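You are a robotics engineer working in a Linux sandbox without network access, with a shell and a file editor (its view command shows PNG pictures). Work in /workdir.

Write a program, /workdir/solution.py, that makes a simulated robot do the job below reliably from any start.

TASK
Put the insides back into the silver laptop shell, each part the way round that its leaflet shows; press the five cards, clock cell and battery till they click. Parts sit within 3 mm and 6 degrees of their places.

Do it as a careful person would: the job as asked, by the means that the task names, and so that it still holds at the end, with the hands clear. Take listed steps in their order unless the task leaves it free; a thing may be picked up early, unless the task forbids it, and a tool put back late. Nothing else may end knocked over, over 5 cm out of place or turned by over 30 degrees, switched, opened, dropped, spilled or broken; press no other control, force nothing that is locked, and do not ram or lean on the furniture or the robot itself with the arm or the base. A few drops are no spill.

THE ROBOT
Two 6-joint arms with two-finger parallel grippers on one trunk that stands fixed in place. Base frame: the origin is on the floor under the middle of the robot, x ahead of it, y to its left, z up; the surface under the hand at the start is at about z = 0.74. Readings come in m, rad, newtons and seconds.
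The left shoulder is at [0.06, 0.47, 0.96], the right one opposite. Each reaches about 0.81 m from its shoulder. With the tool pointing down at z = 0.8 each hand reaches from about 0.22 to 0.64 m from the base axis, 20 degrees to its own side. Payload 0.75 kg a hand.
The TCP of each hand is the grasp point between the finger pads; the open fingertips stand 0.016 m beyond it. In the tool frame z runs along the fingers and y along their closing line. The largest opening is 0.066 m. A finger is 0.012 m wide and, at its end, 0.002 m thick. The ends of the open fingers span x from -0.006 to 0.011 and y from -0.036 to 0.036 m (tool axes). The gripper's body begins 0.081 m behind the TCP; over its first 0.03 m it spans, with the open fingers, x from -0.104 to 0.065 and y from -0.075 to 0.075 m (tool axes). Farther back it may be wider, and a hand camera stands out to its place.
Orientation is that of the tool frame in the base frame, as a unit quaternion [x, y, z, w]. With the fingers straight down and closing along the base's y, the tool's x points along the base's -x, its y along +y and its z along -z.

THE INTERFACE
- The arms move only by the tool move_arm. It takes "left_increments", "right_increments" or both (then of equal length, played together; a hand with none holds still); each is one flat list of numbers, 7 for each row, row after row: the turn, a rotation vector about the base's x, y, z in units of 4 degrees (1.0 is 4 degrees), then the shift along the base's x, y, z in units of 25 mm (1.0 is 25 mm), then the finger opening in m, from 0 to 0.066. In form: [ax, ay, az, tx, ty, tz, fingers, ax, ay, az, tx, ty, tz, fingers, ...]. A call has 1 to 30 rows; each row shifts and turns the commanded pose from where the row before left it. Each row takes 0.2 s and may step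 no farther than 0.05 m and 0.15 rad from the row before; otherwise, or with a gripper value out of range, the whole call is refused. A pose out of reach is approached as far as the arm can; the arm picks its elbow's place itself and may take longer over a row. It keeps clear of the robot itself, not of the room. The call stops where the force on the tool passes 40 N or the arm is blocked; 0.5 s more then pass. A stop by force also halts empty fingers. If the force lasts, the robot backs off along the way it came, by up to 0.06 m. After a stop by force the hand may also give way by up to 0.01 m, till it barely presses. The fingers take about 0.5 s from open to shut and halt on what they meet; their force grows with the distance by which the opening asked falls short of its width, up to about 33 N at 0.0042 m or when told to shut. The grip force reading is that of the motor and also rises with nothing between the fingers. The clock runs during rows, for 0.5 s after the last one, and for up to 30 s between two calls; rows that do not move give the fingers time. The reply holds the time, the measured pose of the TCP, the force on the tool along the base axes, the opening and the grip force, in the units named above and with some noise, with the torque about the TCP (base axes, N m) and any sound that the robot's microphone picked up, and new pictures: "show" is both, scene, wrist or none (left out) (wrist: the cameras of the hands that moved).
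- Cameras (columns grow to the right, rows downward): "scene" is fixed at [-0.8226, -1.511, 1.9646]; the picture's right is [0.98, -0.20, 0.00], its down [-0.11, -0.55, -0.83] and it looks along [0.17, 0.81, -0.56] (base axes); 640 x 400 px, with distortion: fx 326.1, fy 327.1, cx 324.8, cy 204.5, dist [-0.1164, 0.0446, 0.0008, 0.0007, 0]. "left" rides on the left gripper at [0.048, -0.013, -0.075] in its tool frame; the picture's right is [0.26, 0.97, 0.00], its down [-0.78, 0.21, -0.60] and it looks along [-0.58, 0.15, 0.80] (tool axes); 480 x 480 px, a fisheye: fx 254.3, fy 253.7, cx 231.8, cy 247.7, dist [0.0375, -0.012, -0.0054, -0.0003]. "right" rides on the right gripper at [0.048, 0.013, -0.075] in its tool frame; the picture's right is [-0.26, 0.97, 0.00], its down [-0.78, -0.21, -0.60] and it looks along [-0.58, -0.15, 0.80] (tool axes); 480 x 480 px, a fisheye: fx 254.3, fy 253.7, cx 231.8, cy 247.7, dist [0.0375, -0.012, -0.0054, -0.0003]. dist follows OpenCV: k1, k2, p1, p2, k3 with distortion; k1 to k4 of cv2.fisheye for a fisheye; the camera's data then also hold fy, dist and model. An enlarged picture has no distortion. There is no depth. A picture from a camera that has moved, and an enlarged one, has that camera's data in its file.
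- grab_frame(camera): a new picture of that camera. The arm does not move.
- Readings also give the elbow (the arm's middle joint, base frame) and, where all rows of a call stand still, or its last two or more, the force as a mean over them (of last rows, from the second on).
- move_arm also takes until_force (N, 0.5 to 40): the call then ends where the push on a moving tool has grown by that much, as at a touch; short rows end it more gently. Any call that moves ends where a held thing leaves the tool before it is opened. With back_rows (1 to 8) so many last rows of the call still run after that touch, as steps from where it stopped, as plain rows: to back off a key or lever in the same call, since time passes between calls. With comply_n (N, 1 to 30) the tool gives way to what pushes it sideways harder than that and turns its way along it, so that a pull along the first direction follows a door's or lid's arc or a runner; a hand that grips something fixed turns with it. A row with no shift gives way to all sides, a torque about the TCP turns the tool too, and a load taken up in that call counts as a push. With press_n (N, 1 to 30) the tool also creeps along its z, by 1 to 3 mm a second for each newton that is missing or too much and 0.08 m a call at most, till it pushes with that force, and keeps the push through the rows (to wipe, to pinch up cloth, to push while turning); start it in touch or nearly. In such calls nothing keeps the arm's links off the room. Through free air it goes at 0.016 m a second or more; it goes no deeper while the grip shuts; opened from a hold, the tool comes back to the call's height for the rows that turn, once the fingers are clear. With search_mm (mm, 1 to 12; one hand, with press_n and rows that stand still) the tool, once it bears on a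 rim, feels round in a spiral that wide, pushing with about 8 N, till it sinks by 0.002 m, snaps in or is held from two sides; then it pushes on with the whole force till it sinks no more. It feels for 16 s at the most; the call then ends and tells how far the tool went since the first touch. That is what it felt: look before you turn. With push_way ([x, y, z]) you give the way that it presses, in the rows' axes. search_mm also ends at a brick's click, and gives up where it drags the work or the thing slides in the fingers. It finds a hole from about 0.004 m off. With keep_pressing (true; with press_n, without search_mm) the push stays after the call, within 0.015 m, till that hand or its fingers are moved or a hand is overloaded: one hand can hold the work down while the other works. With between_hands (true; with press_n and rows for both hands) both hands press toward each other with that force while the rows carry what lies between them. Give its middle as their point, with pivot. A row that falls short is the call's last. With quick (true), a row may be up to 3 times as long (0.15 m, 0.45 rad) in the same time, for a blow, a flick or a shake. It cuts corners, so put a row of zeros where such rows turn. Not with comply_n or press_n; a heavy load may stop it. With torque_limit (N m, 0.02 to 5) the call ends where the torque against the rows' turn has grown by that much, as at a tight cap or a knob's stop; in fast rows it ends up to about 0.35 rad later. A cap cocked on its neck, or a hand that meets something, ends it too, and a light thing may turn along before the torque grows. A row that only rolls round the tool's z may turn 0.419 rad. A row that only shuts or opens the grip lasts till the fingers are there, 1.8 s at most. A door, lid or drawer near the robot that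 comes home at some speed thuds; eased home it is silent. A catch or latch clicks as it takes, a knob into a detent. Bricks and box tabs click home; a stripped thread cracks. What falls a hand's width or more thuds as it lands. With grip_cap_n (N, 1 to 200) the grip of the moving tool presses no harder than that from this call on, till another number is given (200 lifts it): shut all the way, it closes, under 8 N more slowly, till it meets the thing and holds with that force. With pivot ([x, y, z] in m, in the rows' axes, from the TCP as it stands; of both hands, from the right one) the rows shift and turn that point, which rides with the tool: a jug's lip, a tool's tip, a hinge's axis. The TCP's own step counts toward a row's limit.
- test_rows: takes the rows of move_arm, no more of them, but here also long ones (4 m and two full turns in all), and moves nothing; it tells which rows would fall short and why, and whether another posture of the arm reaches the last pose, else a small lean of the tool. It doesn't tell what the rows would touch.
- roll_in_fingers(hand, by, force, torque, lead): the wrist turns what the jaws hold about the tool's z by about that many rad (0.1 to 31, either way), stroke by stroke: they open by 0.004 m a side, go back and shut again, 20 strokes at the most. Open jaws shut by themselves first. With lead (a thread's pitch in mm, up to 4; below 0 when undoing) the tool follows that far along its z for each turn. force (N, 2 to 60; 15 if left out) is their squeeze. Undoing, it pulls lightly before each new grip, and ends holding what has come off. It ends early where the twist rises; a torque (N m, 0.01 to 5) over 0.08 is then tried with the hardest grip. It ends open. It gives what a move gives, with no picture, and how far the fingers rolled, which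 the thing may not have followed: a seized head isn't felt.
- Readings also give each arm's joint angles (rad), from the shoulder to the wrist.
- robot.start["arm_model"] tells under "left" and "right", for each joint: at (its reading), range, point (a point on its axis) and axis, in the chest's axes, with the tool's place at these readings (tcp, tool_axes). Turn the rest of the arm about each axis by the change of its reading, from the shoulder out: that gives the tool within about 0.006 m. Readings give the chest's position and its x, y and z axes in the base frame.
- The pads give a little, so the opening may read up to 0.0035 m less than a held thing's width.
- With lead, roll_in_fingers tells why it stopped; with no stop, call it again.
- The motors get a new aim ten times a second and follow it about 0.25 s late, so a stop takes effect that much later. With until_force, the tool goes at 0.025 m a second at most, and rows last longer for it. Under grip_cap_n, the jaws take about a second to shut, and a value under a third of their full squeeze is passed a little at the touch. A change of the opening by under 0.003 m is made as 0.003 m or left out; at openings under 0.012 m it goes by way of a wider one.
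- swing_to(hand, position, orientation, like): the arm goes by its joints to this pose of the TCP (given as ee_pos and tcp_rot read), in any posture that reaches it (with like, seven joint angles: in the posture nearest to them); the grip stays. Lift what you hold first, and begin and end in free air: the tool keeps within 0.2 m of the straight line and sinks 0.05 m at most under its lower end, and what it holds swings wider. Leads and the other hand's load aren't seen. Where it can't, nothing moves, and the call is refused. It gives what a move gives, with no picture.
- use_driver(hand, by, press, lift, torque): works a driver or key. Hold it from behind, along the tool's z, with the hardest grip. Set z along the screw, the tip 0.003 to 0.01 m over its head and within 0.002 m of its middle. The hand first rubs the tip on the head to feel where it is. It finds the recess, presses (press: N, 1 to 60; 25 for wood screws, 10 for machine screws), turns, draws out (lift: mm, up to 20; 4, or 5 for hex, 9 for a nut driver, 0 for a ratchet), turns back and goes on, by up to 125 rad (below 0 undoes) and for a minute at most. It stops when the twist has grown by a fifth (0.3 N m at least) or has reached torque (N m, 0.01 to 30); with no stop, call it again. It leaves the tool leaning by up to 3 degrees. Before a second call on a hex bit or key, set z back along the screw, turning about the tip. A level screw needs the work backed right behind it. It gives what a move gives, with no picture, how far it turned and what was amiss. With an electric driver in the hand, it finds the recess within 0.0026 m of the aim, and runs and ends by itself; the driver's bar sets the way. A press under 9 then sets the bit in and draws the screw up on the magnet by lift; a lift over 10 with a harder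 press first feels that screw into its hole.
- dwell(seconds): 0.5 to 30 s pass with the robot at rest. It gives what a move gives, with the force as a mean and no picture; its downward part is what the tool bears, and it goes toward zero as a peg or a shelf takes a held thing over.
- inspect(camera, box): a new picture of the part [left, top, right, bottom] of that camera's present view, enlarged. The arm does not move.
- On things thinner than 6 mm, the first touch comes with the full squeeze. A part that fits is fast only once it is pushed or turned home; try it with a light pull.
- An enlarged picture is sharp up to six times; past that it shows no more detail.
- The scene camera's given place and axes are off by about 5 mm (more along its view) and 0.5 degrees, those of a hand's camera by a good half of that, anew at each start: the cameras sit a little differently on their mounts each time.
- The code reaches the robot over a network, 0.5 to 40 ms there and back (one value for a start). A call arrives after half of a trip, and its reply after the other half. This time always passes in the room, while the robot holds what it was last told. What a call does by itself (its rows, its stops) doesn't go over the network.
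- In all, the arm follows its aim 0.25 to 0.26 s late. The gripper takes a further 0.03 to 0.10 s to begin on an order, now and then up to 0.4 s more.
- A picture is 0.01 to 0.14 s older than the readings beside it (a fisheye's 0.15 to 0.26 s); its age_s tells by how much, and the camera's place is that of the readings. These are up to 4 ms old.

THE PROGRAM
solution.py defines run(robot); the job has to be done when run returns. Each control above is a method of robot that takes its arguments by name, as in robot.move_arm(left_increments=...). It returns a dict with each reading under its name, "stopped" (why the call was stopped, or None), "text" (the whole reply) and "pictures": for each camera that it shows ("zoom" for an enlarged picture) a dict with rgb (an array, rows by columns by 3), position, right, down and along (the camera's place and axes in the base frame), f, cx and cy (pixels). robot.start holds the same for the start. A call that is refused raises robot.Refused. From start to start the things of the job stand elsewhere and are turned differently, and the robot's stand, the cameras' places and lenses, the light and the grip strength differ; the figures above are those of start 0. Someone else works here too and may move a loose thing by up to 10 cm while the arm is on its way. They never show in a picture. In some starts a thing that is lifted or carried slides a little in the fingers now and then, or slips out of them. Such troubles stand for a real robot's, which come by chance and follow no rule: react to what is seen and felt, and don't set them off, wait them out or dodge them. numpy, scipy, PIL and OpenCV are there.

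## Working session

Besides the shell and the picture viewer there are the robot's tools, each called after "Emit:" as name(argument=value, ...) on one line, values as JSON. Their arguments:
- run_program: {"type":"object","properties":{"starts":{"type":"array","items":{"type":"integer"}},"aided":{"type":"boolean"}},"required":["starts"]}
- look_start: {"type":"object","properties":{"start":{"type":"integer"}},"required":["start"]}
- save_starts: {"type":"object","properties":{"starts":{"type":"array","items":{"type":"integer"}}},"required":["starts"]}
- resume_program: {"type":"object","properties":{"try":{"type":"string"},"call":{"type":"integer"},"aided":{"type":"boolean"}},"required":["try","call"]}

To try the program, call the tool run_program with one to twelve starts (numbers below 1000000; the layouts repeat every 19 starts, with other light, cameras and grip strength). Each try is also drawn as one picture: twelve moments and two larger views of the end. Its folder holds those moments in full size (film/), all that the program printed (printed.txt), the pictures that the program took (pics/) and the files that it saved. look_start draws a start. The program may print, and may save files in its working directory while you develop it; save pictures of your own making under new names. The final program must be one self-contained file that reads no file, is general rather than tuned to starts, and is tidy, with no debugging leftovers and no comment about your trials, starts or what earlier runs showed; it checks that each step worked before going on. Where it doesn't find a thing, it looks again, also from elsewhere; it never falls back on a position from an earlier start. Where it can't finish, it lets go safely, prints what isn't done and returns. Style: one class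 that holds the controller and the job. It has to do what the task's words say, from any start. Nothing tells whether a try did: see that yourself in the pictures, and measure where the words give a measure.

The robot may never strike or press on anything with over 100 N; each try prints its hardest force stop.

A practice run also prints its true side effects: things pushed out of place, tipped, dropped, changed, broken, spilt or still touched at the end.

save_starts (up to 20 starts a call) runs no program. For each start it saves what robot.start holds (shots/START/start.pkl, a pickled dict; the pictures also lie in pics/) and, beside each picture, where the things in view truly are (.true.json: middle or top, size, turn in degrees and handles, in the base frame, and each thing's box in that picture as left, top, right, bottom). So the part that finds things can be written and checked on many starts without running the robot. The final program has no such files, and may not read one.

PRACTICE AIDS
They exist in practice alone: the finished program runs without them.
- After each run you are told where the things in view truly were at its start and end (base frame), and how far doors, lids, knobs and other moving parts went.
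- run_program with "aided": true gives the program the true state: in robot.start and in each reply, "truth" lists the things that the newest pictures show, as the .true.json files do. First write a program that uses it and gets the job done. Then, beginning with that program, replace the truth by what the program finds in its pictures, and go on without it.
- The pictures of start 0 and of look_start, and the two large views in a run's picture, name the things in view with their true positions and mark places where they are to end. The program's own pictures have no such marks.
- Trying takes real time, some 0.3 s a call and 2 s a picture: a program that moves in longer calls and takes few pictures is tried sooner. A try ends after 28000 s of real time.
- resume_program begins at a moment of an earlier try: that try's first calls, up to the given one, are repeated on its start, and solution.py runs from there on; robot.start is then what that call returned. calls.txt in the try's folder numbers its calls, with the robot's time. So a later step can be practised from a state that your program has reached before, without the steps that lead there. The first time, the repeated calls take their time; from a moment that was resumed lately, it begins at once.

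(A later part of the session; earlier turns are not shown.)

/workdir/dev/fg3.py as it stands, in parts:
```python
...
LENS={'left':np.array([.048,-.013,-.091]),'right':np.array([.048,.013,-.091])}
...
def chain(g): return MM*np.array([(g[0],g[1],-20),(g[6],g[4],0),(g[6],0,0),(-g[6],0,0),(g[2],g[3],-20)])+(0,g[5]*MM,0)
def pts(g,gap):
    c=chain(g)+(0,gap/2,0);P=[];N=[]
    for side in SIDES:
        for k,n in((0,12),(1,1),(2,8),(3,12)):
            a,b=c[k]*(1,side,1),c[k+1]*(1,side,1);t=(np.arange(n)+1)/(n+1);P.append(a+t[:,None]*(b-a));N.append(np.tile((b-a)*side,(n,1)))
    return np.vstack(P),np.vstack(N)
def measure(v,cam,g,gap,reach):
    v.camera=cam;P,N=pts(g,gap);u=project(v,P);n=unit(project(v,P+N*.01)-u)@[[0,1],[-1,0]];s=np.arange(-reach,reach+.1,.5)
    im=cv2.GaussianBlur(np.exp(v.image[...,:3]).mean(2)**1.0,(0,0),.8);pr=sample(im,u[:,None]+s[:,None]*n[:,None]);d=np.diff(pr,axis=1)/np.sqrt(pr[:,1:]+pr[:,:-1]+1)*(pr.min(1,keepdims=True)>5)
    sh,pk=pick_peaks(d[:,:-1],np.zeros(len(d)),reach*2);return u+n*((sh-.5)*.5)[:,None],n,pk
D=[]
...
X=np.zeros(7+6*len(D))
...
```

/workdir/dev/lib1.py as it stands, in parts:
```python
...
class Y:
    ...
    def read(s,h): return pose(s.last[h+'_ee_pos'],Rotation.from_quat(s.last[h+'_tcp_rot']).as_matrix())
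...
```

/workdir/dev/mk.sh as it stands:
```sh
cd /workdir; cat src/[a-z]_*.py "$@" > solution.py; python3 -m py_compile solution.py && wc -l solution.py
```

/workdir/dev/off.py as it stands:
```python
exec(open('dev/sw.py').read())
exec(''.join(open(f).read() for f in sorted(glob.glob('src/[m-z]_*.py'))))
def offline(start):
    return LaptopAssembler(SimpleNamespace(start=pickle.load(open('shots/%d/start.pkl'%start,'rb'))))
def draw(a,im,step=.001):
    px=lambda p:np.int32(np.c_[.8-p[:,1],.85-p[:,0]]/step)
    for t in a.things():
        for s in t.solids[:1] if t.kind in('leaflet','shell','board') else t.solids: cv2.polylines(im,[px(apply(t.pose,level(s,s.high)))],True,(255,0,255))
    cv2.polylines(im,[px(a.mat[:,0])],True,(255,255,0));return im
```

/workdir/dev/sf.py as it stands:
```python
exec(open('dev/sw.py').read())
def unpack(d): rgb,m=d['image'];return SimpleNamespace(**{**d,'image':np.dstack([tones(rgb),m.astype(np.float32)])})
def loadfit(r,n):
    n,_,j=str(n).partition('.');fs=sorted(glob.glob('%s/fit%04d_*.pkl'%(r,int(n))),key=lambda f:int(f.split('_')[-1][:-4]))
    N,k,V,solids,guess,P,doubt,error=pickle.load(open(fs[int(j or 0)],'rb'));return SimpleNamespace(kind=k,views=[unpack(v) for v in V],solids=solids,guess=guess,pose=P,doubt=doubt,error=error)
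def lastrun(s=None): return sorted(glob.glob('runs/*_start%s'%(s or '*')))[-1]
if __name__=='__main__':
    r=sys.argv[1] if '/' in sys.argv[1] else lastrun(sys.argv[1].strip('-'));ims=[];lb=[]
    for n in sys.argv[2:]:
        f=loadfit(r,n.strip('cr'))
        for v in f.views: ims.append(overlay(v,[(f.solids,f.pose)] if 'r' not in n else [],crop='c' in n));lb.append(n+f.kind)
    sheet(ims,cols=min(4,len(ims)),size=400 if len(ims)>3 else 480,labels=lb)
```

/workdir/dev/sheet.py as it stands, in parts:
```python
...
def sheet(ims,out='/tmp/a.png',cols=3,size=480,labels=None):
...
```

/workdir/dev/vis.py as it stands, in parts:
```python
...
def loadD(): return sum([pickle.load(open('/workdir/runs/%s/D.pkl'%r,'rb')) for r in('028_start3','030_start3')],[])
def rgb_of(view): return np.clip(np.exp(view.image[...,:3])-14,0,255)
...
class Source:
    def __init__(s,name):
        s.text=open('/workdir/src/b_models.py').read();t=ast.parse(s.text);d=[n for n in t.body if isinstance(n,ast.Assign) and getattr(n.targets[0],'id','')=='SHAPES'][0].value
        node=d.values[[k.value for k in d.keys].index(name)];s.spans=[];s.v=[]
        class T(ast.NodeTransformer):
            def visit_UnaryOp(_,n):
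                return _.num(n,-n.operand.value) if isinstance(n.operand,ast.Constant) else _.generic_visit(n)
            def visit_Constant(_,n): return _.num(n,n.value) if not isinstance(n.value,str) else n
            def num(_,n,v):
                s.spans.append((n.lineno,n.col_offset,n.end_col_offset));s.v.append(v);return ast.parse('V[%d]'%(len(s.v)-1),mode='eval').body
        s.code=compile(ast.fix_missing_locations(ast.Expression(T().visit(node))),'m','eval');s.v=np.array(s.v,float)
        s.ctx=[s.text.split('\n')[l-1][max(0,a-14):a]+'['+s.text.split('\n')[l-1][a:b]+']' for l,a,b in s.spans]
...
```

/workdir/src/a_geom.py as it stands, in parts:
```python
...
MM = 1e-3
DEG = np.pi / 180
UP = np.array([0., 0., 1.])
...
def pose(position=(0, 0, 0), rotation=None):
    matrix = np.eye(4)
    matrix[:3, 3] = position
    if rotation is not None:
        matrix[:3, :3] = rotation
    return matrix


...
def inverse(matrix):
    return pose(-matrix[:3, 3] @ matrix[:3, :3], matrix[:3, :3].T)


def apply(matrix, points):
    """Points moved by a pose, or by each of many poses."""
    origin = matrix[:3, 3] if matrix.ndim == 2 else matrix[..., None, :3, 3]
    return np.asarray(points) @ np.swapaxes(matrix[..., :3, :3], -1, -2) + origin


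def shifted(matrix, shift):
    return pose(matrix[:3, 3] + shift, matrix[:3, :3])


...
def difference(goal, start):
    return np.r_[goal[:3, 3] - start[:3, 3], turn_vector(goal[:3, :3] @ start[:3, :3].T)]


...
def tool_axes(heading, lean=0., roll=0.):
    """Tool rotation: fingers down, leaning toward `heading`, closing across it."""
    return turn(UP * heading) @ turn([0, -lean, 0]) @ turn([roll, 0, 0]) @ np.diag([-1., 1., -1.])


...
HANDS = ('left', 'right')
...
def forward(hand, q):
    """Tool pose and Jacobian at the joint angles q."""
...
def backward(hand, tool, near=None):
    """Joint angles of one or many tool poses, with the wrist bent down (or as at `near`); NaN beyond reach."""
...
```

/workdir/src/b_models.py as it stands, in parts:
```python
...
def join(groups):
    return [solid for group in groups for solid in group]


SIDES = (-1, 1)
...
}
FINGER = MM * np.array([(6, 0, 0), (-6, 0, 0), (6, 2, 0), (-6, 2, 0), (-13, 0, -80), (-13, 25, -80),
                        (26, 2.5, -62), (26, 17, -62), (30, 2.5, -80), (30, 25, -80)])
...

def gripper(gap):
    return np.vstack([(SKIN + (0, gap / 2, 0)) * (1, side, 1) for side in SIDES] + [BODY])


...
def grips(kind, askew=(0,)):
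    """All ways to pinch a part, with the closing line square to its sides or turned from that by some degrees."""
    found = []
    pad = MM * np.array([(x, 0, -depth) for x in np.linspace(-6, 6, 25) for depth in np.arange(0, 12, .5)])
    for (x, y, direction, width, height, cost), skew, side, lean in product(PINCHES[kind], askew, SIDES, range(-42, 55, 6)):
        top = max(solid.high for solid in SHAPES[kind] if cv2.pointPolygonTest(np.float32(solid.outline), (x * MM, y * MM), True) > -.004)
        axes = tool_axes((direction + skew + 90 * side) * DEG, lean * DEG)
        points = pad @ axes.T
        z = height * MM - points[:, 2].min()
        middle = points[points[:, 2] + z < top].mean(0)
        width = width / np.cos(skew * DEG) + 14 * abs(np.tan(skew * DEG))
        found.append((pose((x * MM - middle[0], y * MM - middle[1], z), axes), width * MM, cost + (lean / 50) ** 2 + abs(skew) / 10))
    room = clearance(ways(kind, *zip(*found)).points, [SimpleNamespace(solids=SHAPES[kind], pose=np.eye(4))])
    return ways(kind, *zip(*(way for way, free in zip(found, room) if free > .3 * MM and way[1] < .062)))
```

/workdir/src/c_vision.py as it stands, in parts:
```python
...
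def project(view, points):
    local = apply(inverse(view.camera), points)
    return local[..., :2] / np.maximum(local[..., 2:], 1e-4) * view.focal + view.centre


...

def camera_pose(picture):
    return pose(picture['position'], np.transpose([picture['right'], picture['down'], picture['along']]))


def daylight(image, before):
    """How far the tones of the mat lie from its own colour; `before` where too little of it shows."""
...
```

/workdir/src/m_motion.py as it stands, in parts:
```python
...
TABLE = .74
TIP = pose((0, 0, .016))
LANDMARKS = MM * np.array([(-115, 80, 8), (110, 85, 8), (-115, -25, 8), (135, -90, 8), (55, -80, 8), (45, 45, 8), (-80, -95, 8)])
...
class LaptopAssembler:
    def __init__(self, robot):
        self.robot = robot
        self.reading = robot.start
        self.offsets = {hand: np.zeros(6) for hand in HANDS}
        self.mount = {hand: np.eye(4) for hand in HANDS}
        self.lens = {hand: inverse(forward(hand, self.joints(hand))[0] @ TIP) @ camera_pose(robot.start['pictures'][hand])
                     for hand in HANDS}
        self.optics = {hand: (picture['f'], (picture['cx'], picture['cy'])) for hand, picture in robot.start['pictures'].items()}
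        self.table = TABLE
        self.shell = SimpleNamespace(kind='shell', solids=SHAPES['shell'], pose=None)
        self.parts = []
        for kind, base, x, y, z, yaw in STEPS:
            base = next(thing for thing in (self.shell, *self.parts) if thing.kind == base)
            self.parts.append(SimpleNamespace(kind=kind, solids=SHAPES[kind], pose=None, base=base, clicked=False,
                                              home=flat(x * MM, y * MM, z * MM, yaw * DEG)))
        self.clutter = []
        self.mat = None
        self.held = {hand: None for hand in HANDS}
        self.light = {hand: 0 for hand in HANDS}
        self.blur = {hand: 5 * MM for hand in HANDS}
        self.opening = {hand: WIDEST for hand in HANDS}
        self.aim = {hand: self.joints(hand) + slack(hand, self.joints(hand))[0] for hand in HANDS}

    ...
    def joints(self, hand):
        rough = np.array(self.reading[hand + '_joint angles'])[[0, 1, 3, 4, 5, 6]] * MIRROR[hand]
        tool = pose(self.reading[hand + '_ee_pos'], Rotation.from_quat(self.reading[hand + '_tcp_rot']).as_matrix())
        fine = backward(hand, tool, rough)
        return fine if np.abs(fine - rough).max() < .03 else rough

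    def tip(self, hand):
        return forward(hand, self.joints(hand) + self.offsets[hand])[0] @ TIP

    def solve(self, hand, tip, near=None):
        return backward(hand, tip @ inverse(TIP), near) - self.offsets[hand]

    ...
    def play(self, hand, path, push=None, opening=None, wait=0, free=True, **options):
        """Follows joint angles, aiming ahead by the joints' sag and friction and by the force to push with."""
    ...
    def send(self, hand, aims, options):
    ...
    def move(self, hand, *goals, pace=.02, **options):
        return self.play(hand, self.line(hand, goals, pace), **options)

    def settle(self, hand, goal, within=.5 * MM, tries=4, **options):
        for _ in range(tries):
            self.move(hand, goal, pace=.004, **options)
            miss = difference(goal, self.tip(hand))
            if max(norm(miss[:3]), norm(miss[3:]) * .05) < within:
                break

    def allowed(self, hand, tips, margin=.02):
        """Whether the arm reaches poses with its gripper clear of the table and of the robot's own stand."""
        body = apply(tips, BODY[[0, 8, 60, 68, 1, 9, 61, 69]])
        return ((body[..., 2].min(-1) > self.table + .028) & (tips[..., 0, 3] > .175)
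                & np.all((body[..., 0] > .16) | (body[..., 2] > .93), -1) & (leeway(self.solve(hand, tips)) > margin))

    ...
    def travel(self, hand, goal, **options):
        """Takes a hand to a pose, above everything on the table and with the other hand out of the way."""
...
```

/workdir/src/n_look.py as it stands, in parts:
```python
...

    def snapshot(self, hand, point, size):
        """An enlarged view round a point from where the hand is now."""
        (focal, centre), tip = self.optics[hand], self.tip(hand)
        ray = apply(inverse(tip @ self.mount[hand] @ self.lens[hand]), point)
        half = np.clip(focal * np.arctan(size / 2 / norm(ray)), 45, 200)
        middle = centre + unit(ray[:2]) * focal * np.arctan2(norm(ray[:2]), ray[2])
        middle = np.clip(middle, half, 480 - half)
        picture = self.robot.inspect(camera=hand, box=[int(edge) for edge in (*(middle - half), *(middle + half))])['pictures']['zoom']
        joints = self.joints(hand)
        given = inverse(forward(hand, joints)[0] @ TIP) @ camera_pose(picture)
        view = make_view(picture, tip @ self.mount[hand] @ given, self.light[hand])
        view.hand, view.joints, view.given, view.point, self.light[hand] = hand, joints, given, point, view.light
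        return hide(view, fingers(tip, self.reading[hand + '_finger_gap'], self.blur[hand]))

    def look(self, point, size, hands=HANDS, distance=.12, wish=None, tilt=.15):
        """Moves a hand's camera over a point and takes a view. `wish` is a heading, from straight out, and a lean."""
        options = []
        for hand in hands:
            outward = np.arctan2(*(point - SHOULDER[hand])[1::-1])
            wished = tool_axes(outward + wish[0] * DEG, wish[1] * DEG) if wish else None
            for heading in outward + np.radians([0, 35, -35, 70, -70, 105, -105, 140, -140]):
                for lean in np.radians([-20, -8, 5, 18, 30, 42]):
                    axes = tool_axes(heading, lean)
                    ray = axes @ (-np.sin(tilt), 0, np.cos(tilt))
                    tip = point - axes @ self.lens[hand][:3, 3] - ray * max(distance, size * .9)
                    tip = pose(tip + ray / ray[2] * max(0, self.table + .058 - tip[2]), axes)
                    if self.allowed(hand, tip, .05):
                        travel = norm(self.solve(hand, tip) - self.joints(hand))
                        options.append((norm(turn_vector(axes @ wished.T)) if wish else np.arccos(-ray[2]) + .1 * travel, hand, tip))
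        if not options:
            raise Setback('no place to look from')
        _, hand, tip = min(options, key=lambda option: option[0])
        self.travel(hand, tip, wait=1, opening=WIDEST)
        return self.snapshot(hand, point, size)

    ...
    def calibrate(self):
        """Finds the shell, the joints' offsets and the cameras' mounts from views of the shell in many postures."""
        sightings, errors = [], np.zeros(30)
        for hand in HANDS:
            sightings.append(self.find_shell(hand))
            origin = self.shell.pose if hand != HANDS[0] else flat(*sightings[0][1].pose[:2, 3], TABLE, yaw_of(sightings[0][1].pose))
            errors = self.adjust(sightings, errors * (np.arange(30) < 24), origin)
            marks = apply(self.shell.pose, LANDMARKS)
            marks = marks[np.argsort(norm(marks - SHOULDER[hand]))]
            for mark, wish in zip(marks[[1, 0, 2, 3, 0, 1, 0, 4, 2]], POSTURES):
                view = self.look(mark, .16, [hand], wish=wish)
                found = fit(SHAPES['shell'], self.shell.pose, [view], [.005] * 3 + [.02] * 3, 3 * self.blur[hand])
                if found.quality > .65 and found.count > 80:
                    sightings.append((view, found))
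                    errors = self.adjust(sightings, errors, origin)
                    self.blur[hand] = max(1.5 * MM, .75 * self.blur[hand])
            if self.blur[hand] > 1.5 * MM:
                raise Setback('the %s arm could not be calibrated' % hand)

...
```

View /tmp/a.png

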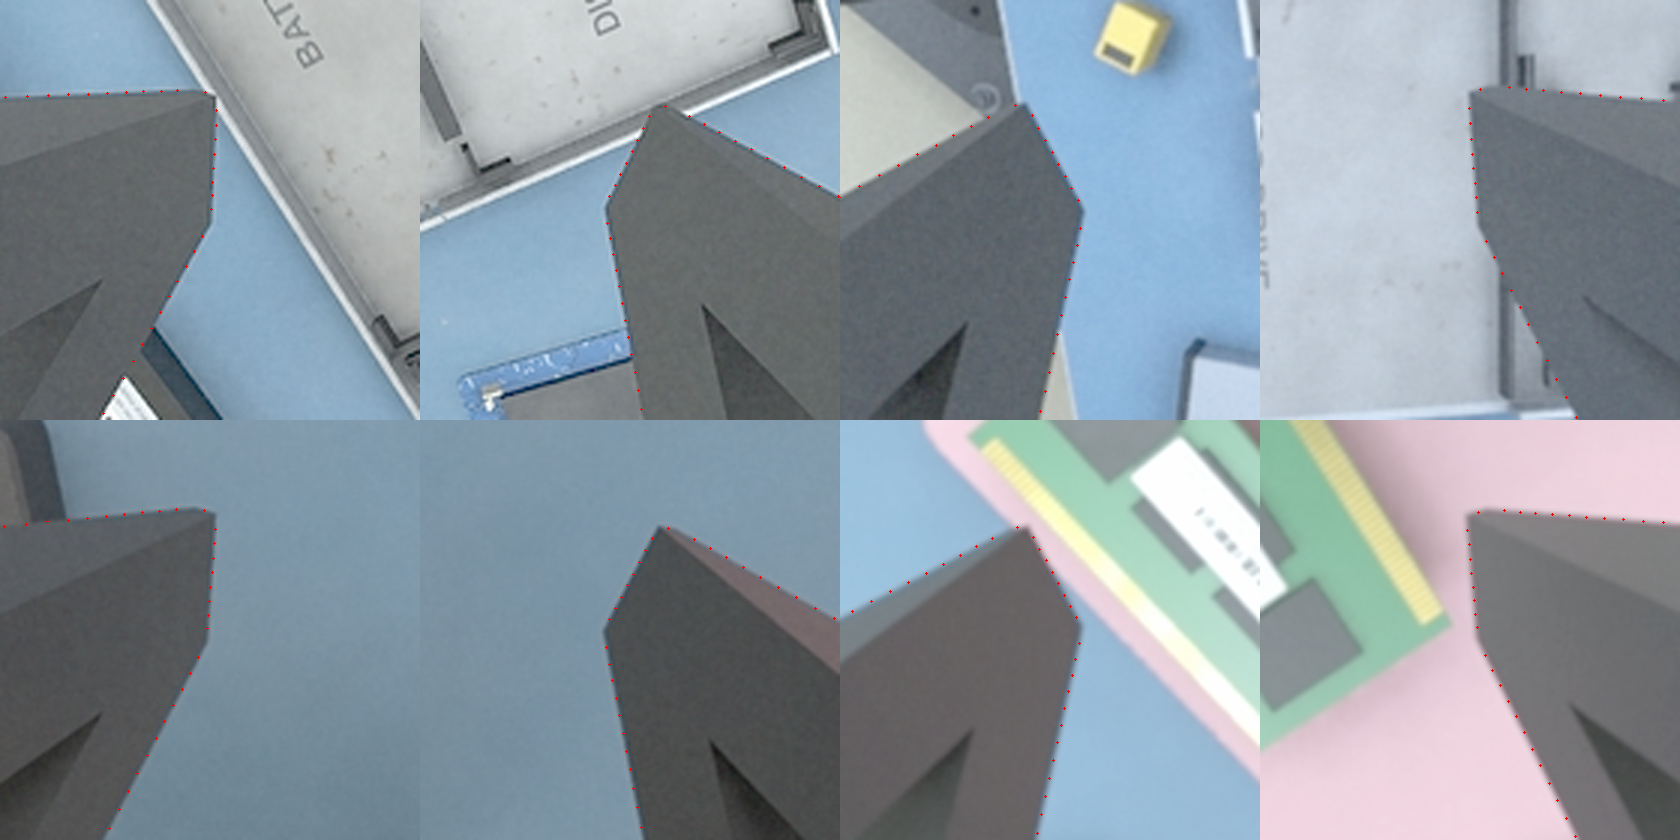

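```bash
cd /workdir; cat > dev/fg4.py <<'E'
exec(open('dev/fg3.py').read().split("X=np.zeros")[0])
r='runs/033_start3';S=pickle.load(open(sorted(glob.glob(r+'/state*'))[-1],'rb'))[0];n0=len(D)
for n,gap in((116,26),(124,11.6),(165,11.2),(91,59.1),(249,25.4),(242,40),(162,11.2)):
    v=loadfit(r,n).views[0];v.given=pose(LENS[v.hand],v.given[:3,:3]);D.append((3,v,gap*MM,S['mount'][v.hand]@v.given))
G0=np.array([9,10.4,-11.7,1.7,1.67,0.27,5.]);X=np.zeros(7+4*len(D))
def cam_of(X,i): return shifted(D[i][3],(X[7+4*i:10+4*i]+(-3,0,-.5))*MM)
def gap_of(X,i): return D[i][2]+X[10+4*i]*MM*(i>=n0)
for reach in(10,6,4,4):
    M=[measure(v,cam_of(X,i),G0+X[:7],gap_of(X,i),reach) for i,(s,v,gap,cam) in enumerate(D)]
    def res(X):
        o=[X[:7]/[3,3,3,3,.5,1,.3],X[7:]/np.tile([.3,.3,.3,.7],len(D))]
        for i,(s,v,gap,cam) in enumerate(D):
            v.camera=cam_of(X,i);o.append(((project(v,pts(G0+X[:7],gap_of(X,i))[0])-M[i][0])*M[i][1]).sum(1)*np.minimum(M[i][2],.3)/.3/.7)
        return np.concatenate(o)
    r=least_squares(res,X,loss='cauchy',f_scale=max(1,reach/5));X=r.x;print(reach,G0+X[:7],np.median(np.abs(r.fun[len(X):])))
print(X[7:].reshape(-1,4)[n0-2:],X[7:].reshape(-1,4).mean(0))
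ims=[];g=G0+X[:7]
for i in list(range(n0,len(D)))+[0]:
    v=D[i][1];v.camera=cam_of(X,i);v.image[...,3]=1;im=(255*(rgb_of(v)/255)**.5).astype(np.uint8);c=chain(g);c[0]=c[1]+(c[0]-c[1])*3;c[4]=c[3]+(c[4]-c[3])*3
    for side in SIDES: cv2.polylines(im,[np.int32(project(v,(c+(0,gap_of(X,i)/2,0))*(1,side,1))*8)],False,(255,0,0),1,cv2.LINE_AA,3)
    ims.append(im)
sheet(ims,cols=4,size=420)
E
python3 dev/fg4.py
```

```text
10 [  8.68  11.47 -12.45   2.1    1.86   0.23   5.  ] 0.41221868024372443
6 [  8.75  11.32 -12.43   2.1    1.84   0.23   5.01] 0.3519662567520791
4 [  8.76  11.27 -12.37   2.06   1.85   0.24   5.  ] 0.2728336782773221
4 [  8.75  11.29 -12.37   2.06   1.85   0.23   5.01] 0.274082890632325
[[ 0.05 -0.05  0.17 -0.  ]
 [ 0.31 -0.32 -0.18  0.  ]
 [ 0.47 -0.03 -0.05 -0.41]
 [ 0.54  0.12  0.04 -0.85]
 [ 0.5  -0.07  0.02 -0.54]
 [ 0.53 -0.28  0.15  0.27]
 [ 0.29  0.25  0.04  0.14]
 [ 0.47  0.11  0.05  0.22]
 [ 0.63  0.04  0.02 -0.63]] [ 0.16 -0.06  0.03 -0.08]
```

View /tmp/a.png

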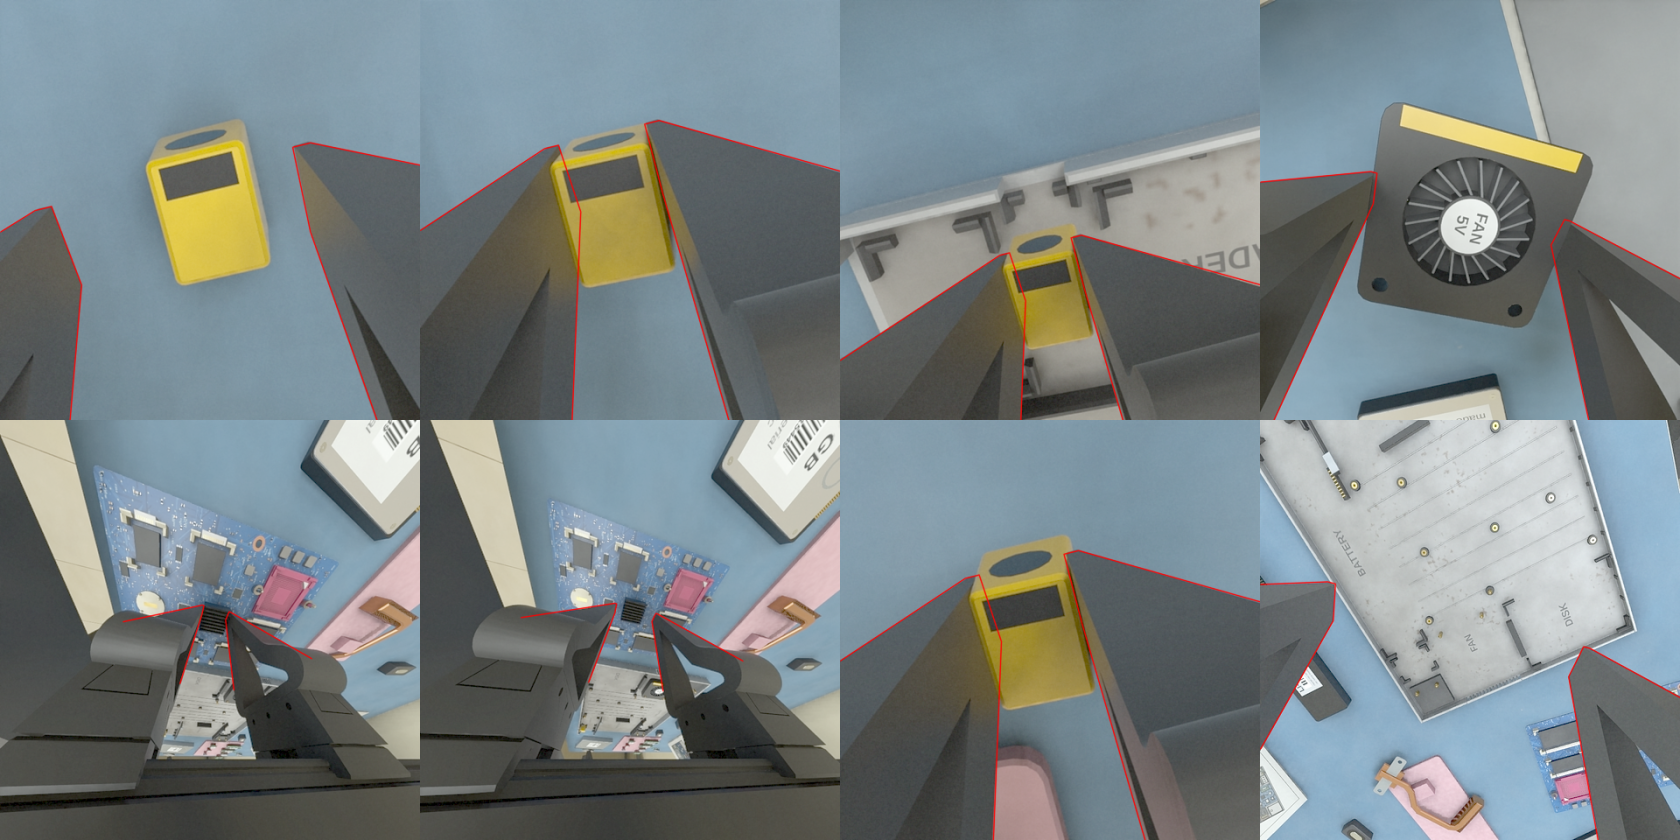

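```bash
cd /workdir; python3 - <<'E'
import re
p='src/b_models.py';s=open(p).read()
a=s.index('FINGER = MM');b=s.index('def gripper(gap)')
s=s[:a]+'''FINGER = MM * np.array([(5, .2, 0), (-5, .2, 0), (5, 2, 0), (-5, 2, 0), (-35, 8, -80), (-35, 40, -80), (20, 8, -80), (20, 40, -80)])
KNUCKLE = MM * np.array([(x, y, -depth) for x, depth in ((12, 42), (20, 52), (25, 64), (34, 80), (0, 80)) for y in (5, 31)])


def fingers(tip, gap, margin=0.):
    """The corners of both fingers and of their knuckles."""
    spread = margin * np.array([(1, 1, 1), (1, -1, 1), (-1, -1, 1), (-1, 1, 1)])
    return [apply(tip, ((body[:, None] + spread).reshape(-1, 3) + (0, gap / 2, 0)) * (1, side, 1))
            for body in (FINGER, KNUCKLE) for side in SIDES]


def finger_skin():
    """Points on the surface of one finger, close together at its end."""
    rings = []
    for depth in (0, 2, 5, 9, 14, 20, 28, 38, 50, 62, 80):
        across = np.linspace(-5 - .37 * depth, 5 + .19 * depth + .3 * max(0, depth - 38), 7)
        inner, outer = .2 + .1 * depth, 2 + .45 * depth
        rings += [(x, y, -depth) for x in across for y in (inner, outer)] + [(x, (inner + outer) / 2, -depth) for x in across[[0, -1]]]
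    return MM * np.array(rings)


SKIN = finger_skin()
BODY = MM * np.array([(x, y, z) for x in np.linspace(-107, 62, 7) for y in np.linspace(-75, 75, 5) for z in (-97, -127)])


'''+s[b:]
s=s.replace("for x in np.linspace(-6, 6, 25) for depth in np.arange(0, 12, .5)]","for x in np.linspace(-5, 5, 21) for depth in np.arange(0, 3, .5)]")
open(p,'w').write(s)
p='src/m_motion.py';s=open(p).read()
s=s.replace("TIP = pose((0, 0, .016))","TIP = pose((.003, 0, .0165))\nLENS = {'left': np.array([.045, -.013, -.0915]), 'right': np.array([.045, .013, -.0915])}")
s=s.replace("""        self.lens = {hand: inverse(forward(hand, self.joints(hand))[0] @ TIP) @ camera_pose(robot.start['pictures'][hand])
                     for hand in HANDS}
""","")
s=s.replace("self.optics = {hand: (picture['f'], (picture['cx'], picture['cy'])) for hand, picture in robot.start['pictures'].items()}",
"self.optics = {hand: (picture['f'], (picture['cx'], picture['cy']), self.lens(hand, picture))\n                       for hand in HANDS for picture in [robot.start['pictures'][hand]]}")
open(p,'w').write(s)
p='src/n_look.py';s=open(p).read()
s=s.replace('''    def snapshot(self, hand, point, size):''','''    def lens(self, hand, picture):
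        """The pose of a picture's camera relative to the fingertips, before calibration."""
        axes = np.transpose([picture['right'], picture['down'], picture['along']])
        return pose(LENS[hand], forward(hand, self.joints(hand))[0][:3, :3].T @ axes)

    def snapshot(self, hand, point, size):''')
s=s.replace("(focal, centre), tip = self.optics[hand], self.tip(hand)","(focal, centre, lens), tip = self.optics[hand], self.tip(hand)").replace("self.mount[hand] @ self.lens[hand]), point)","self.mount[hand] @ lens), point)")
s=s.replace("""        joints = self.joints(hand)
        given = inverse(forward(hand, joints)[0] @ TIP) @ camera_pose(picture)
""","        joints, given = self.joints(hand), self.lens(hand, picture)\n")
s=s.replace("self.lens[hand][:3, 3]","LENS[hand]").replace("max(1.5 * MM, .75 * self.blur[hand])","max(.5 * MM, .65 * self.blur[hand])").replace("if self.blur[hand] > 1.5 * MM","if self.blur[hand] > .6 * MM").replace("3 * self.blur[hand])","3 * MM + 2.5 * self.blur[hand])")
open(p,'w').write(s)
p='src/p_plan.py';s=open(p).read();s=s.replace("self.lens[hand][:3, 3]","LENS[hand]");open(p,'w').write(s)
p='src/c_vision.py';s=open(p).read();s=s.replace('''def camera_pose(picture):
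    return pose(picture['position'], np.transpose([picture['right'], picture['down'], picture['along']]))


''','');open(p,'w').write(s)
E
cat > dev/fg.py <<'E'
exec(open('dev/off.py').read().split("def draw")[0]);exec(open('dev/sf.py').read().split("if __name__")[0].split('\n',1)[1])
r='runs/033_start3';S=pickle.load(open(sorted(glob.glob(r+'/state*'))[-1],'rb'))[0];ims=[]
for n,gap in((165,11.2),(249,25.4),(242,40),(238,66),(84,66),(252,25.4)):
    v=loadfit(r,n).views[0];v.camera=pose((-.003,0,-.0005))@S['mount'][v.hand]@pose(LENS[v.hand]+(.003,0,.0005),v.given[:3,:3]);v.image[...,3]=1;im=(255*(rgb_of(v)/255)**.5).astype(np.uint8)
    for b in fingers(np.eye(4),gap*MM,.5*MM): cv2.polylines(im,[cv2.convexHull(np.clip(project(v,b),-2e4,2e4).astype(np.int32))],True,(255,0,0))
    ims.append(im)
sheet(ims,cols=3,size=480)
E
python3 dev/fg.py
```

```text
(no output)
```

View /tmp/a.png

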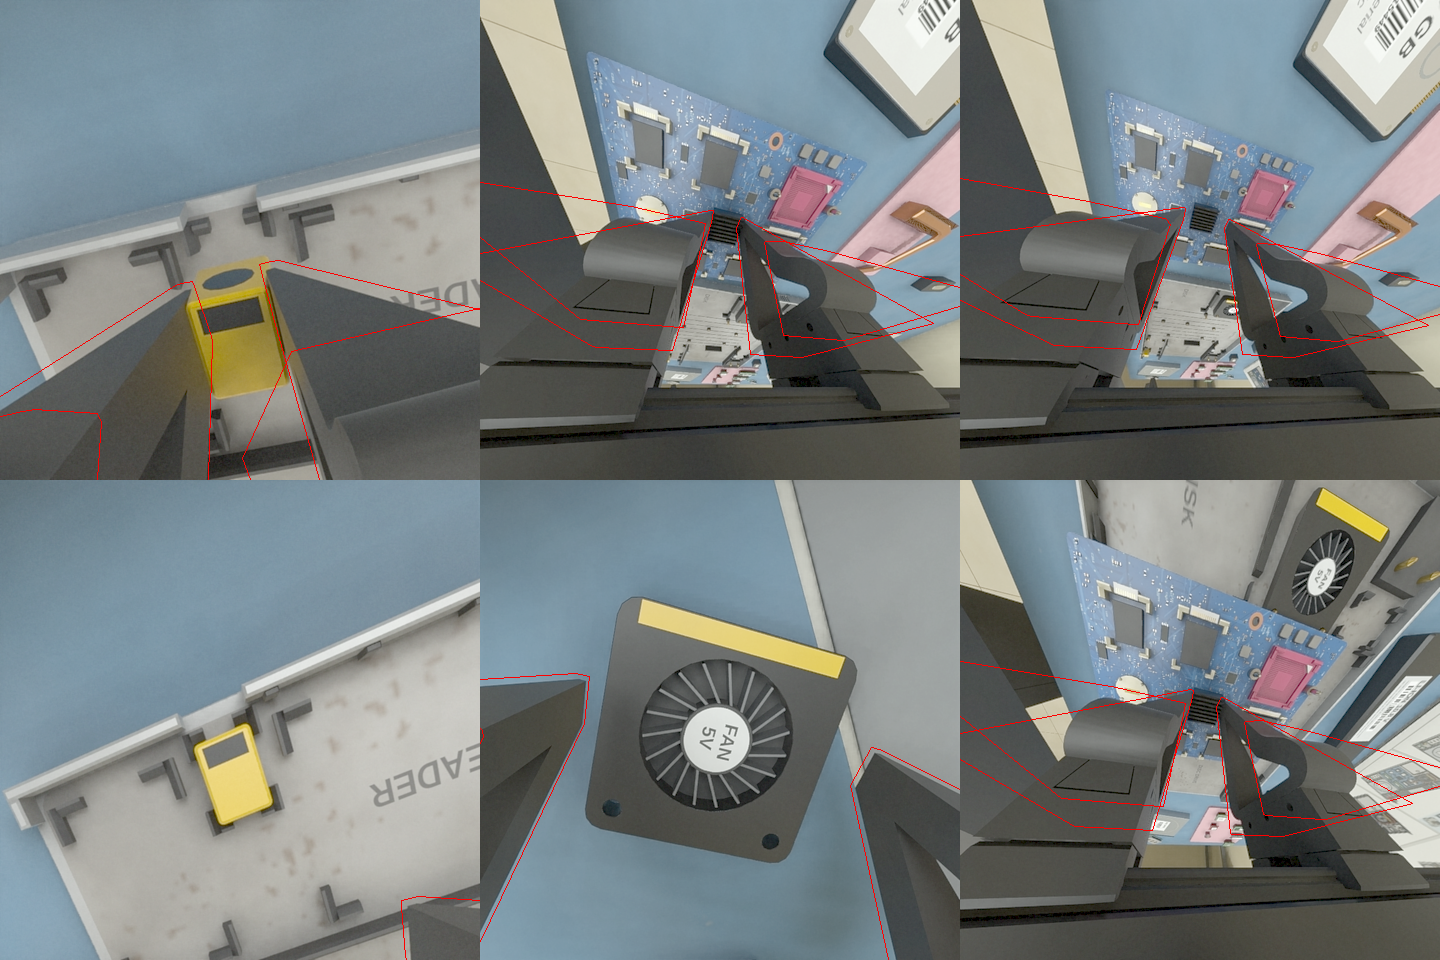

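```bash
cd /workdir; python3 - <<'E'
p='src/b_models.py';s=open(p).read()
a=s.index('KNUCKLE = MM');b=s.index('def finger_skin')
s=s[:a]+'''

def fingers(tip, gap, margin=0.):
    """The corners of both fingers."""
    grown = (FINGER[:, None] + margin * np.array([(1, 1, 1), (1, -1, 1), (-1, -1, 1), (-1, 1, 1)])).reshape(-1, 3)
    return [apply(tip, (grown + (0, gap / 2, 0)) * (1, side, 1)) for side in SIDES]


'''+s[b:]
s=s.replace("(-35, 8, -80), (-35, 40, -80), (20, 8, -80), (20, 40, -80)","(-40, 9, -95), (-40, 46, -95), (23, 9, -95), (23, 46, -95)").replace(" + .3 * max(0, depth - 38), 7)"," + 4 * (depth > 40), 7)")
open(p,'w').write(s)
E
cat > /tmp/q.py <<'E'
exec(open('dev/sf.py').read().split("if __name__")[0])
D=loadD();print(len(D),type(D[0]),[ (x if isinstance(x,str) else type(x)) for x in D[0]])
print([d[0] for d in D])
E
python3 /tmp/q.py; cat dev/v5.py | head -30
```

```text
152 <class 'dict'> ['t', 'h', 'p', 'C', 'tip', 'q', 'P']
exec(open('dev/sw.py').read())
V,n,shell,T=loadV('runs/032_start1');v=V[4];plan=survey(v,v.point,.19,.001)
line=np.arange(-.19,.19,.001);im=sample(v.image,project(v,v.point+np.dstack([*np.meshgrid(line,line),np.zeros((len(line),len(line)))])))
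ks=['mat','pink','green','black','white','metal','red']
sheet([np.clip(np.exp(im[...,:3])-14,0,255).astype(np.uint8)]+[(plan.likeness[k]*255).astype(np.uint8) for k in ks],cols=4,size=380,labels=['']+ks)
for k in('chip','jack'):
    n,y,t=stencils(k,.001);print(k,n,len(y),t[0].shape,np.maximum(t[0],0).sum((0,1)))Traceback (most recent call last):
  File "/tmp/q.py", line 3, in <module>
    print([d[0] for d in D])
           ~^^^
KeyError: 0
```

```bash
cd /workdir; python3 - <<'E'
p='src/m_motion.py';s=open(p).read()
a=s.index('    def settle(');b=s.index('    def allowed(')
s=s[:a]+'''    def creep(self, hand, goal, frame=np.eye(4), **options):
        """A small step of a frame that rides with the fingers. The wrist, having the least friction, does the sideways part."""
        q, start = self.joints(hand), self.tip(hand) @ frame
        tool, jacobian = forward(hand, q + self.offsets[hand])
        jacobian[:3] += np.cross(jacobian[3:].T, start[:3, 3] - tool[:3, 3]).T
        ways, rows = np.c_[np.linalg.solve(jacobian, np.r_[UP, 0, 0, 0]), np.eye(6)[:, 3:]], [0, 1, 2, 5]
        self.play(hand, [q + ways @ np.linalg.solve((jacobian @ ways)[rows], difference(goal, start)[rows])], **options)
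        return difference(self.tip(hand) @ frame, goal)

'''+s[b:]
open(p,'w').write(s)
E
cat > dev/t18.py <<'E'
def run(robot):
    np.set_printoptions(precision=1,suppress=True,linewidth=200)
    a=LaptopAssembler(robot);R=[]
    for h,(p,hd,ln) in (('right',((.45,-.1,.85),.5,0)),('right',((.3,-.4,.85),1,.3)),('right',((.55,.05,.85),.8,.7)),('left',((.45,.1,.85),1,-.2)),('left',((.3,.1,.85),-1,.1))):
        g=pose(p,tool_axes(hd,ln));a.travel(h,shifted(g,UP*.026),wait=1)
        for rep in range(2):
            a.move(h,shifted(g,UP*(.008 if rep==0 else .0055)),pace=.006);o=[difference(a.tip(h),g)]
            for z in ((5.5,3.6,2.4,1.2,0,-1.2) if rep==0 else (3.6,2.4,1.2,0,-1.2)): o.append(a.creep(h,shifted(g,UP*z*MM)))
            print(h,' '.join('%.1f,%.1f,%.1f'%tuple(d[:3]*1e3) +' |' for d in o),o[-1][3:]/DEG)
E
bash dev/mk.sh dev/t18.py
```

```text
1224 solution.py
```

Emit:
run_program(starts=[9], aided=true)

```text
start 9: the program ran to its end; ended at 75 s after 72 calls; force stops 0; side effects: none; picture: runs/036_start9/film.png
truly, at the start (base frame, m): silver laptop shell middle [0.421, 0.04, 0.749], turned -89.0 degrees; blue main board middle [0.354, 0.369, 0.748], turned -95.0 degrees; black blower middle [0.329, 0.545, 0.745], turned -86.0 degrees; disk caddy middle [0.444, 0.527, 0.745], turned 101.0 degrees; slim disc drive middle [0.316, -0.251, 0.747], turned 165.0 degrees; card reader middle [0.396, -0.404, 0.744], turned -58.0 degrees; small port board middle [0.292, -0.381, 0.744], turned -64.0 degrees; yellow charging jack middle [0.268, -0.084, 0.747], turned -32.0 degrees; small speaker middle [0.712, 0.35, 0.746], turned 12.0 degrees; left lid hinge middle [0.695, 0.496, 0.766], turned 149.0 degrees; small speaker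 middle [0.605, -0.086, 0.746], turned -115.0 degrees; right lid hinge middle [0.694, 0.422, 0.766], turned 77.0 degrees; copper heat pipe middle [0.586, 0.324, 0.751], turned -59.0 degrees; dual core chip middle [0.657, -0.421, 0.755], turned -6.0 degrees; long battery block middle [0.628, 0.073, 0.749], turned -88.0 degrees; memory card middle [0.677, -0.226, 0.754], turned -96.0 degrees
truly, at the end (base frame, m): silver laptop shell middle [0.421, 0.04, 0.749], turned -89.0 degrees; blue main board middle [0.354, 0.369, 0.748], turned -95.0 degrees; black blower middle [0.329, 0.545, 0.745], turned -86.0 degrees; disk caddy middle [0.444, 0.527, 0.745], turned 101.0 degrees; slim disc drive middle [0.316, -0.251, 0.747], turned 165.0 degrees; card reader middle [0.396, -0.404, 0.744], turned -58.0 degrees; small port board middle [0.292, -0.381, 0.744], turned -64.0 degrees; yellow charging jack middle [0.268, -0.084, 0.747], turned -32.0 degrees; small speaker middle [0.712, 0.35, 0.746], turned 12.0 degrees; left lid hinge middle [0.695, 0.496, 0.766], turned 149.0 degrees; right lid hinge middle [0.694, 0.422, 0.766], turned 77.0 degrees; copper heat pipe middle [0.586, 0.324, 0.751], turned -59.0 degrees; dual core chip middle [0.657, -0.421, 0.755], turned -6.0 degrees; long battery block middle [0.628, 0.073, 0.749], turned -88.0 degrees; memory card middle [0.677, -0.226, 0.754], turned -96.0 degrees; memory card middle [0.67, -0.291, 0.754], turned 84.0 degrees
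right 0.7,-0.5,6.7 | 0.4,-0.2,-0.0 | -0.8,0.5,0.6 | 1.2,-0.3,1.3 | 0.1,0.8,0.6 | -0.2,0.5,0.4 | -0.1,0.2,-0.6 | [ 0.1 -0.1 -0.2]
right -1.3,-1.6,1.9 | -1.2,0.0,0.8 | 1.6,-0.5,0.4 | -0.0,0.2,-0.0 | -0.3,-0.5,-0.1 | -0.7,-0.4,-0.1 | [-0.   0.1 -0. ]
right 0.0,-1.3,7.7 | -0.3,-0.1,-0.1 | -0.2,0.4,0.2 | 1.0,0.1,-0.4 | -0.1,-1.5,0.1 | -0.2,-0.2,-0.1 | -0.7,0.6,-0.9 | [0.6 0.2 0.1]
right -1.4,0.7,5.1 | 1.6,-0.2,1.2 | 0.9,-0.4,0.4 | -0.7,-1.1,-0.2 | -0.6,1.0,-0.7 | 0.2,0.8,0.5 | [ 0.2 -0.3  0.1]
right 1.0,-0.2,11.1 | 0.9,-0.3,-0.2 | -0.9,-0.4,-2.1 | 0.6,-1.0,-1.5 | -0.4,0.2,-0.5 | -0.8,0.4,-1.2 | -0.7,0.7,-0.0 | [0.6 0.2 0.1]
right -0.8,-0.2,4.4 | 1.5,-0.9,1.5 | -0.6,-0.1,0.4 | -0.5,1.2,2.0 | 0.6,0.6,0.7 | -0.9,-2.4,-6.4 | [-0.6  0.4 -0.4]
left 0.7,0.3,6.9 | 1.3,-1.5,1.6 | 0.4,0.2,0.7 | 0.6,-0.0,0.8 | -0.9,0.4,-1.3 | -0.6,-0.1,-0.3 | -0.4,0.1,-0.7 | [ 0.1  0.5 -0.2]
left 0.2,0.8,2.7 | 0.8,0.1,0.1 | 0.7,-1.0,1.2 | -0.6,1.1,0.5 | 0.4,-0.9,1.9 | 0.9,0.5,1.1 | [ 0.1 -0.   0. ]
left -0.4,-0.3,9.7 | -0.9,0.2,-0.7 | -0.6,0.2,0.1 | 0.7,0.3,-0.6 | -0.2,0.1,-0.3 | -0.5,0.2,0.4 | -1.0,0.6,-0.3 | [0.1 0.  0.1]
left 0.2,0.7,2.1 | -0.2,1.2,-0.7 | 0.4,-0.9,0.6 | 0.3,-0.5,1.7 | 0.6,-0.7,1.8 | 0.9,-1.6,1.1 | [-0.6 -0.5 -0.3]
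```

```bash
cd /workdir; cat > dev/t19.py <<'E'
def run(robot):
    np.set_printoptions(precision=1,suppress=True,linewidth=250)
    a=LaptopAssembler(robot);h='right';g=pose((.45,-.2,.87),tool_axes(.5,.1));a.travel(h,g,wait=1)
    def seq(tag,n,f,**o):
        T=[a.tip(h)];Q=[a.joints(h)]
        for k in range(n): a.send(h,f(k),o);T.append(a.tip(h));Q.append(a.joints(h))
        D=np.array([difference(y,x) for x,y in pairwise(T)])*1e3;print(tag);print(D[:,:3].T)
        if tag[0] in 'BC': print(np.diff(Q,axis=0).T*1e3)
    def down(d): return backward(h,shifted(forward(h,a.aim[h])[0],-UP*d))
    seq('A still',8,lambda k:[a.aim[h]])
    seq('B pitch',10,lambda k:[a.aim[h]+np.eye(6)[4]*.005])
    a.send(h,[down(.01)],{})
    seq('C down',12,lambda k:[down(.0012)])
    seq('D down wait',10,lambda k:[down(.0012)]*5)
    seq('E still',8,lambda k:[a.aim[h]])
    seq('F down until',10,lambda k:[down(.0012)],until_force=20)
    seq('G down quick',8,lambda k:[down(.0012)],quick=True)
E
bash dev/mk.sh dev/t19.py
```

```text
1232 solution.py
```

Emit:
run_program(starts=[9], aided=true)

```text
start 9: the program ran to its end; ended at 61 s after 69 calls; force stops 0; side effects: none; picture: runs/037_start9/film.png
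truly, at the start (base frame, m): silver laptop shell middle [0.421, 0.04, 0.749], turned -89.0 degrees; blue main board middle [0.354, 0.369, 0.748], turned -95.0 degrees; black blower middle [0.329, 0.545, 0.745], turned -86.0 degrees; disk caddy middle [0.444, 0.527, 0.745], turned 101.0 degrees; slim disc drive middle [0.316, -0.251, 0.747], turned 165.0 degrees; card reader middle [0.396, -0.404, 0.744], turned -58.0 degrees; small port board middle [0.292, -0.381, 0.744], turned -64.0 degrees; yellow charging jack middle [0.268, -0.084, 0.747], turned -32.0 degrees; small speaker middle [0.712, 0.35, 0.746], turned 12.0 degrees; left lid hinge middle [0.695, 0.496, 0.766], turned 149.0 degrees; small speaker middle [0.605, -0.086, 0.746], turned -115.0 degrees; right lid hinge middle [0.694, 0.422, 0.766], turned 77.0 degrees; copper heat pipe middle [0.586, 0.324, 0.751], turned -59.0 degrees; dual core chip middle [0.657, -0.421, 0.755], turned -6.0 degrees; long battery block middle [0.628, 0.073, 0.749], turned -88.0 degrees; memory card middle [0.677, -0.226, 0.754], turned -96.0 degrees
truly, at the end (base frame, m): silver laptop shell middle [0.421, 0.04, 0.749], turned -89.0 degrees; blue main board middle [0.354, 0.369, 0.748], turned -95.0 degrees; black blower middle [0.329, 0.545, 0.745], turned -86.0 degrees; disk caddy middle [0.444, 0.527, 0.745], turned 101.0 degrees; slim disc drive middle [0.316, -0.251, 0.747], turned 165.0 degrees; card reader middle [0.396, -0.404, 0.744], turned -58.0 degrees; small port board middle [0.292, -0.381, 0.744], turned -64.0 degrees; yellow charging jack middle [0.268, -0.084, 0.747], turned -32.0 degrees; small speaker middle [0.712, 0.35, 0.746], turned 12.0 degrees; left lid hinge middle [0.695, 0.496, 0.766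], turned 149.0 degrees; small speaker middle [0.605, -0.086, 0.746], turned -115.0 degrees; right lid hinge middle [0.694, 0.422, 0.766], turned 77.0 degrees; copper heat pipe middle [0.586, 0.324, 0.751], turned -59.0 degrees; dual core chip middle [0.657, -0.421, 0.755], turned -6.0 degrees; long battery block middle [0.628, 0.073, 0.749], turned -88.0 degrees; memory card middle [0.677, -0.226, 0.754], turned -96.0 degrees
A still
[[ 0.6 -0.   0.  -0.   0.   0.   0.  -0. ]
 [ 0.5 -0.1  0.  -0.   0.  -0.1  0.   0. ]
 [-0.3  0.  -0.1 -0.1  0.  -0.1  0.  -0.1]]
B pitch
[[ 0.1 -0.8 -1.  -1.3 -0.9 -0.1 -1.1 -1.3 -1.  -1.5]
 [ 0.1 -0.8 -0.6 -0.6 -0.9 -0.1 -0.7 -0.8 -0.7 -1.1]
 [-0.1  0.  -0.2 -0.4 -0.1  0.   0.1 -0.6 -0.1 -0.4]]
[[ 0.1 -0.5  0.3 -0.2 -0.8  0.8  0.2 -0.2  0.1 -0.5]
 [ 0.6  0.7 -0.4 -1.3  1.5 -0.  -1.2  1.4 -0.7  0.1]
 [-0.6 -1.6  1.2  3.5 -2.7 -0.   1.4 -0.6  1.4  0.9]
 [-0.   0.4 -0.6  1.7  1.2 -2.2 -0.5  1.2 -0.5  1.2]
 [ 0.   7.2  3.7  1.6  9.3  0.7  4.3  7.3  3.8  7.1]
 [ 0.1 -0.7  2.5 -2.9 -1.5  1.7  0.9 -0.7  0.3 -1. ]]
C down
[[-0.2 -0.3 -0.1 -0.  -0.4  0.2  0.3  0.1 -0.3 -0.1 -0.2 -0. ]
 [ 0.  -0.1 -0.  -0.1 -0.4  0.1 -0.   0.4 -0.3  0.2 -0.3 -0.3]
 [-1.7 -0.9 -1.5 -1.5 -1.2 -1.  -1.2 -1.  -1.2 -1.5 -1.7 -1.2]]
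[[ 0.2  0.2 -0.2  0.3 -0.2 -0.6 -0.4  0.6 -0.2 -0.   0.2 -0. ]
 [ 1.9  0.4  3.   3.5  0.1  0.6  2.5  2.4  0.5  0.8  3.   2.8]
 [ 3.1  2.7  0.4 -0.5  4.3  2.8  0.2 -0.4  3.6  4.3  1.  -0.4]
 [-0.1 -0.   0.8 -1.4 -0.   1.3 -0.  -0.1 -0.   1.3 -1.4 -1.3]
 [-4.9 -3.1 -1.5 -0.4 -4.4 -6.  -2.7 -2.  -4.1 -7.7 -1.5  0.2]
 [ 0.4  0.3 -0.5  1.  -0.1 -1.1 -0.3  0.7 -0.1 -0.5  0.9  0.6]]
D down wait
[[ 0.4  0.1  0.1  0.2 -0.4 -0.   0.1 -0.1 -0.4 -0.2]
 [ 0.3  0.1  0.3  0.  -0.4 -0.   0.1 -0.1 -0.3 -0.5]
 [-1.6 -0.3 -1.2 -1.  -1.1 -0.7 -1.3 -2.1 -0.6 -2.6]]
E still
[[-0.1 -0.  -0.1  0.  -0.  -0.3  0.  -0. ]
 [ 0.  -0.  -0.1  0.  -0.   0.2  0.  -0. ]
 [-0.1 -0.1 -0.1 -0.1 -0.1  0.  -0.1 -0.1]]
F down until
[[ 0.2  0.4  0.6 -0.1  0.   0.2 -0.3  0.4 -0.1  0.4]
 [ 0.1 -0.3  0.4  0.1  0.  -0.  -0.1  0.3  0.1  0.1]
 [-0.1 -1.  -0.1 -2.2 -0.5 -1.  -2.  -0.4 -1.8 -1.4]]
G down quick
[[-0.4  0.  -0.3  0.1  0.1 -0.   0.1  0.1]
 [-0.3  0.1 -0.2  0.1  0.1 -0.4  0.1  0.4]
 [-1.3 -1.  -0.7 -0.9 -1.  -2.9 -0.4 -0.8]]
```

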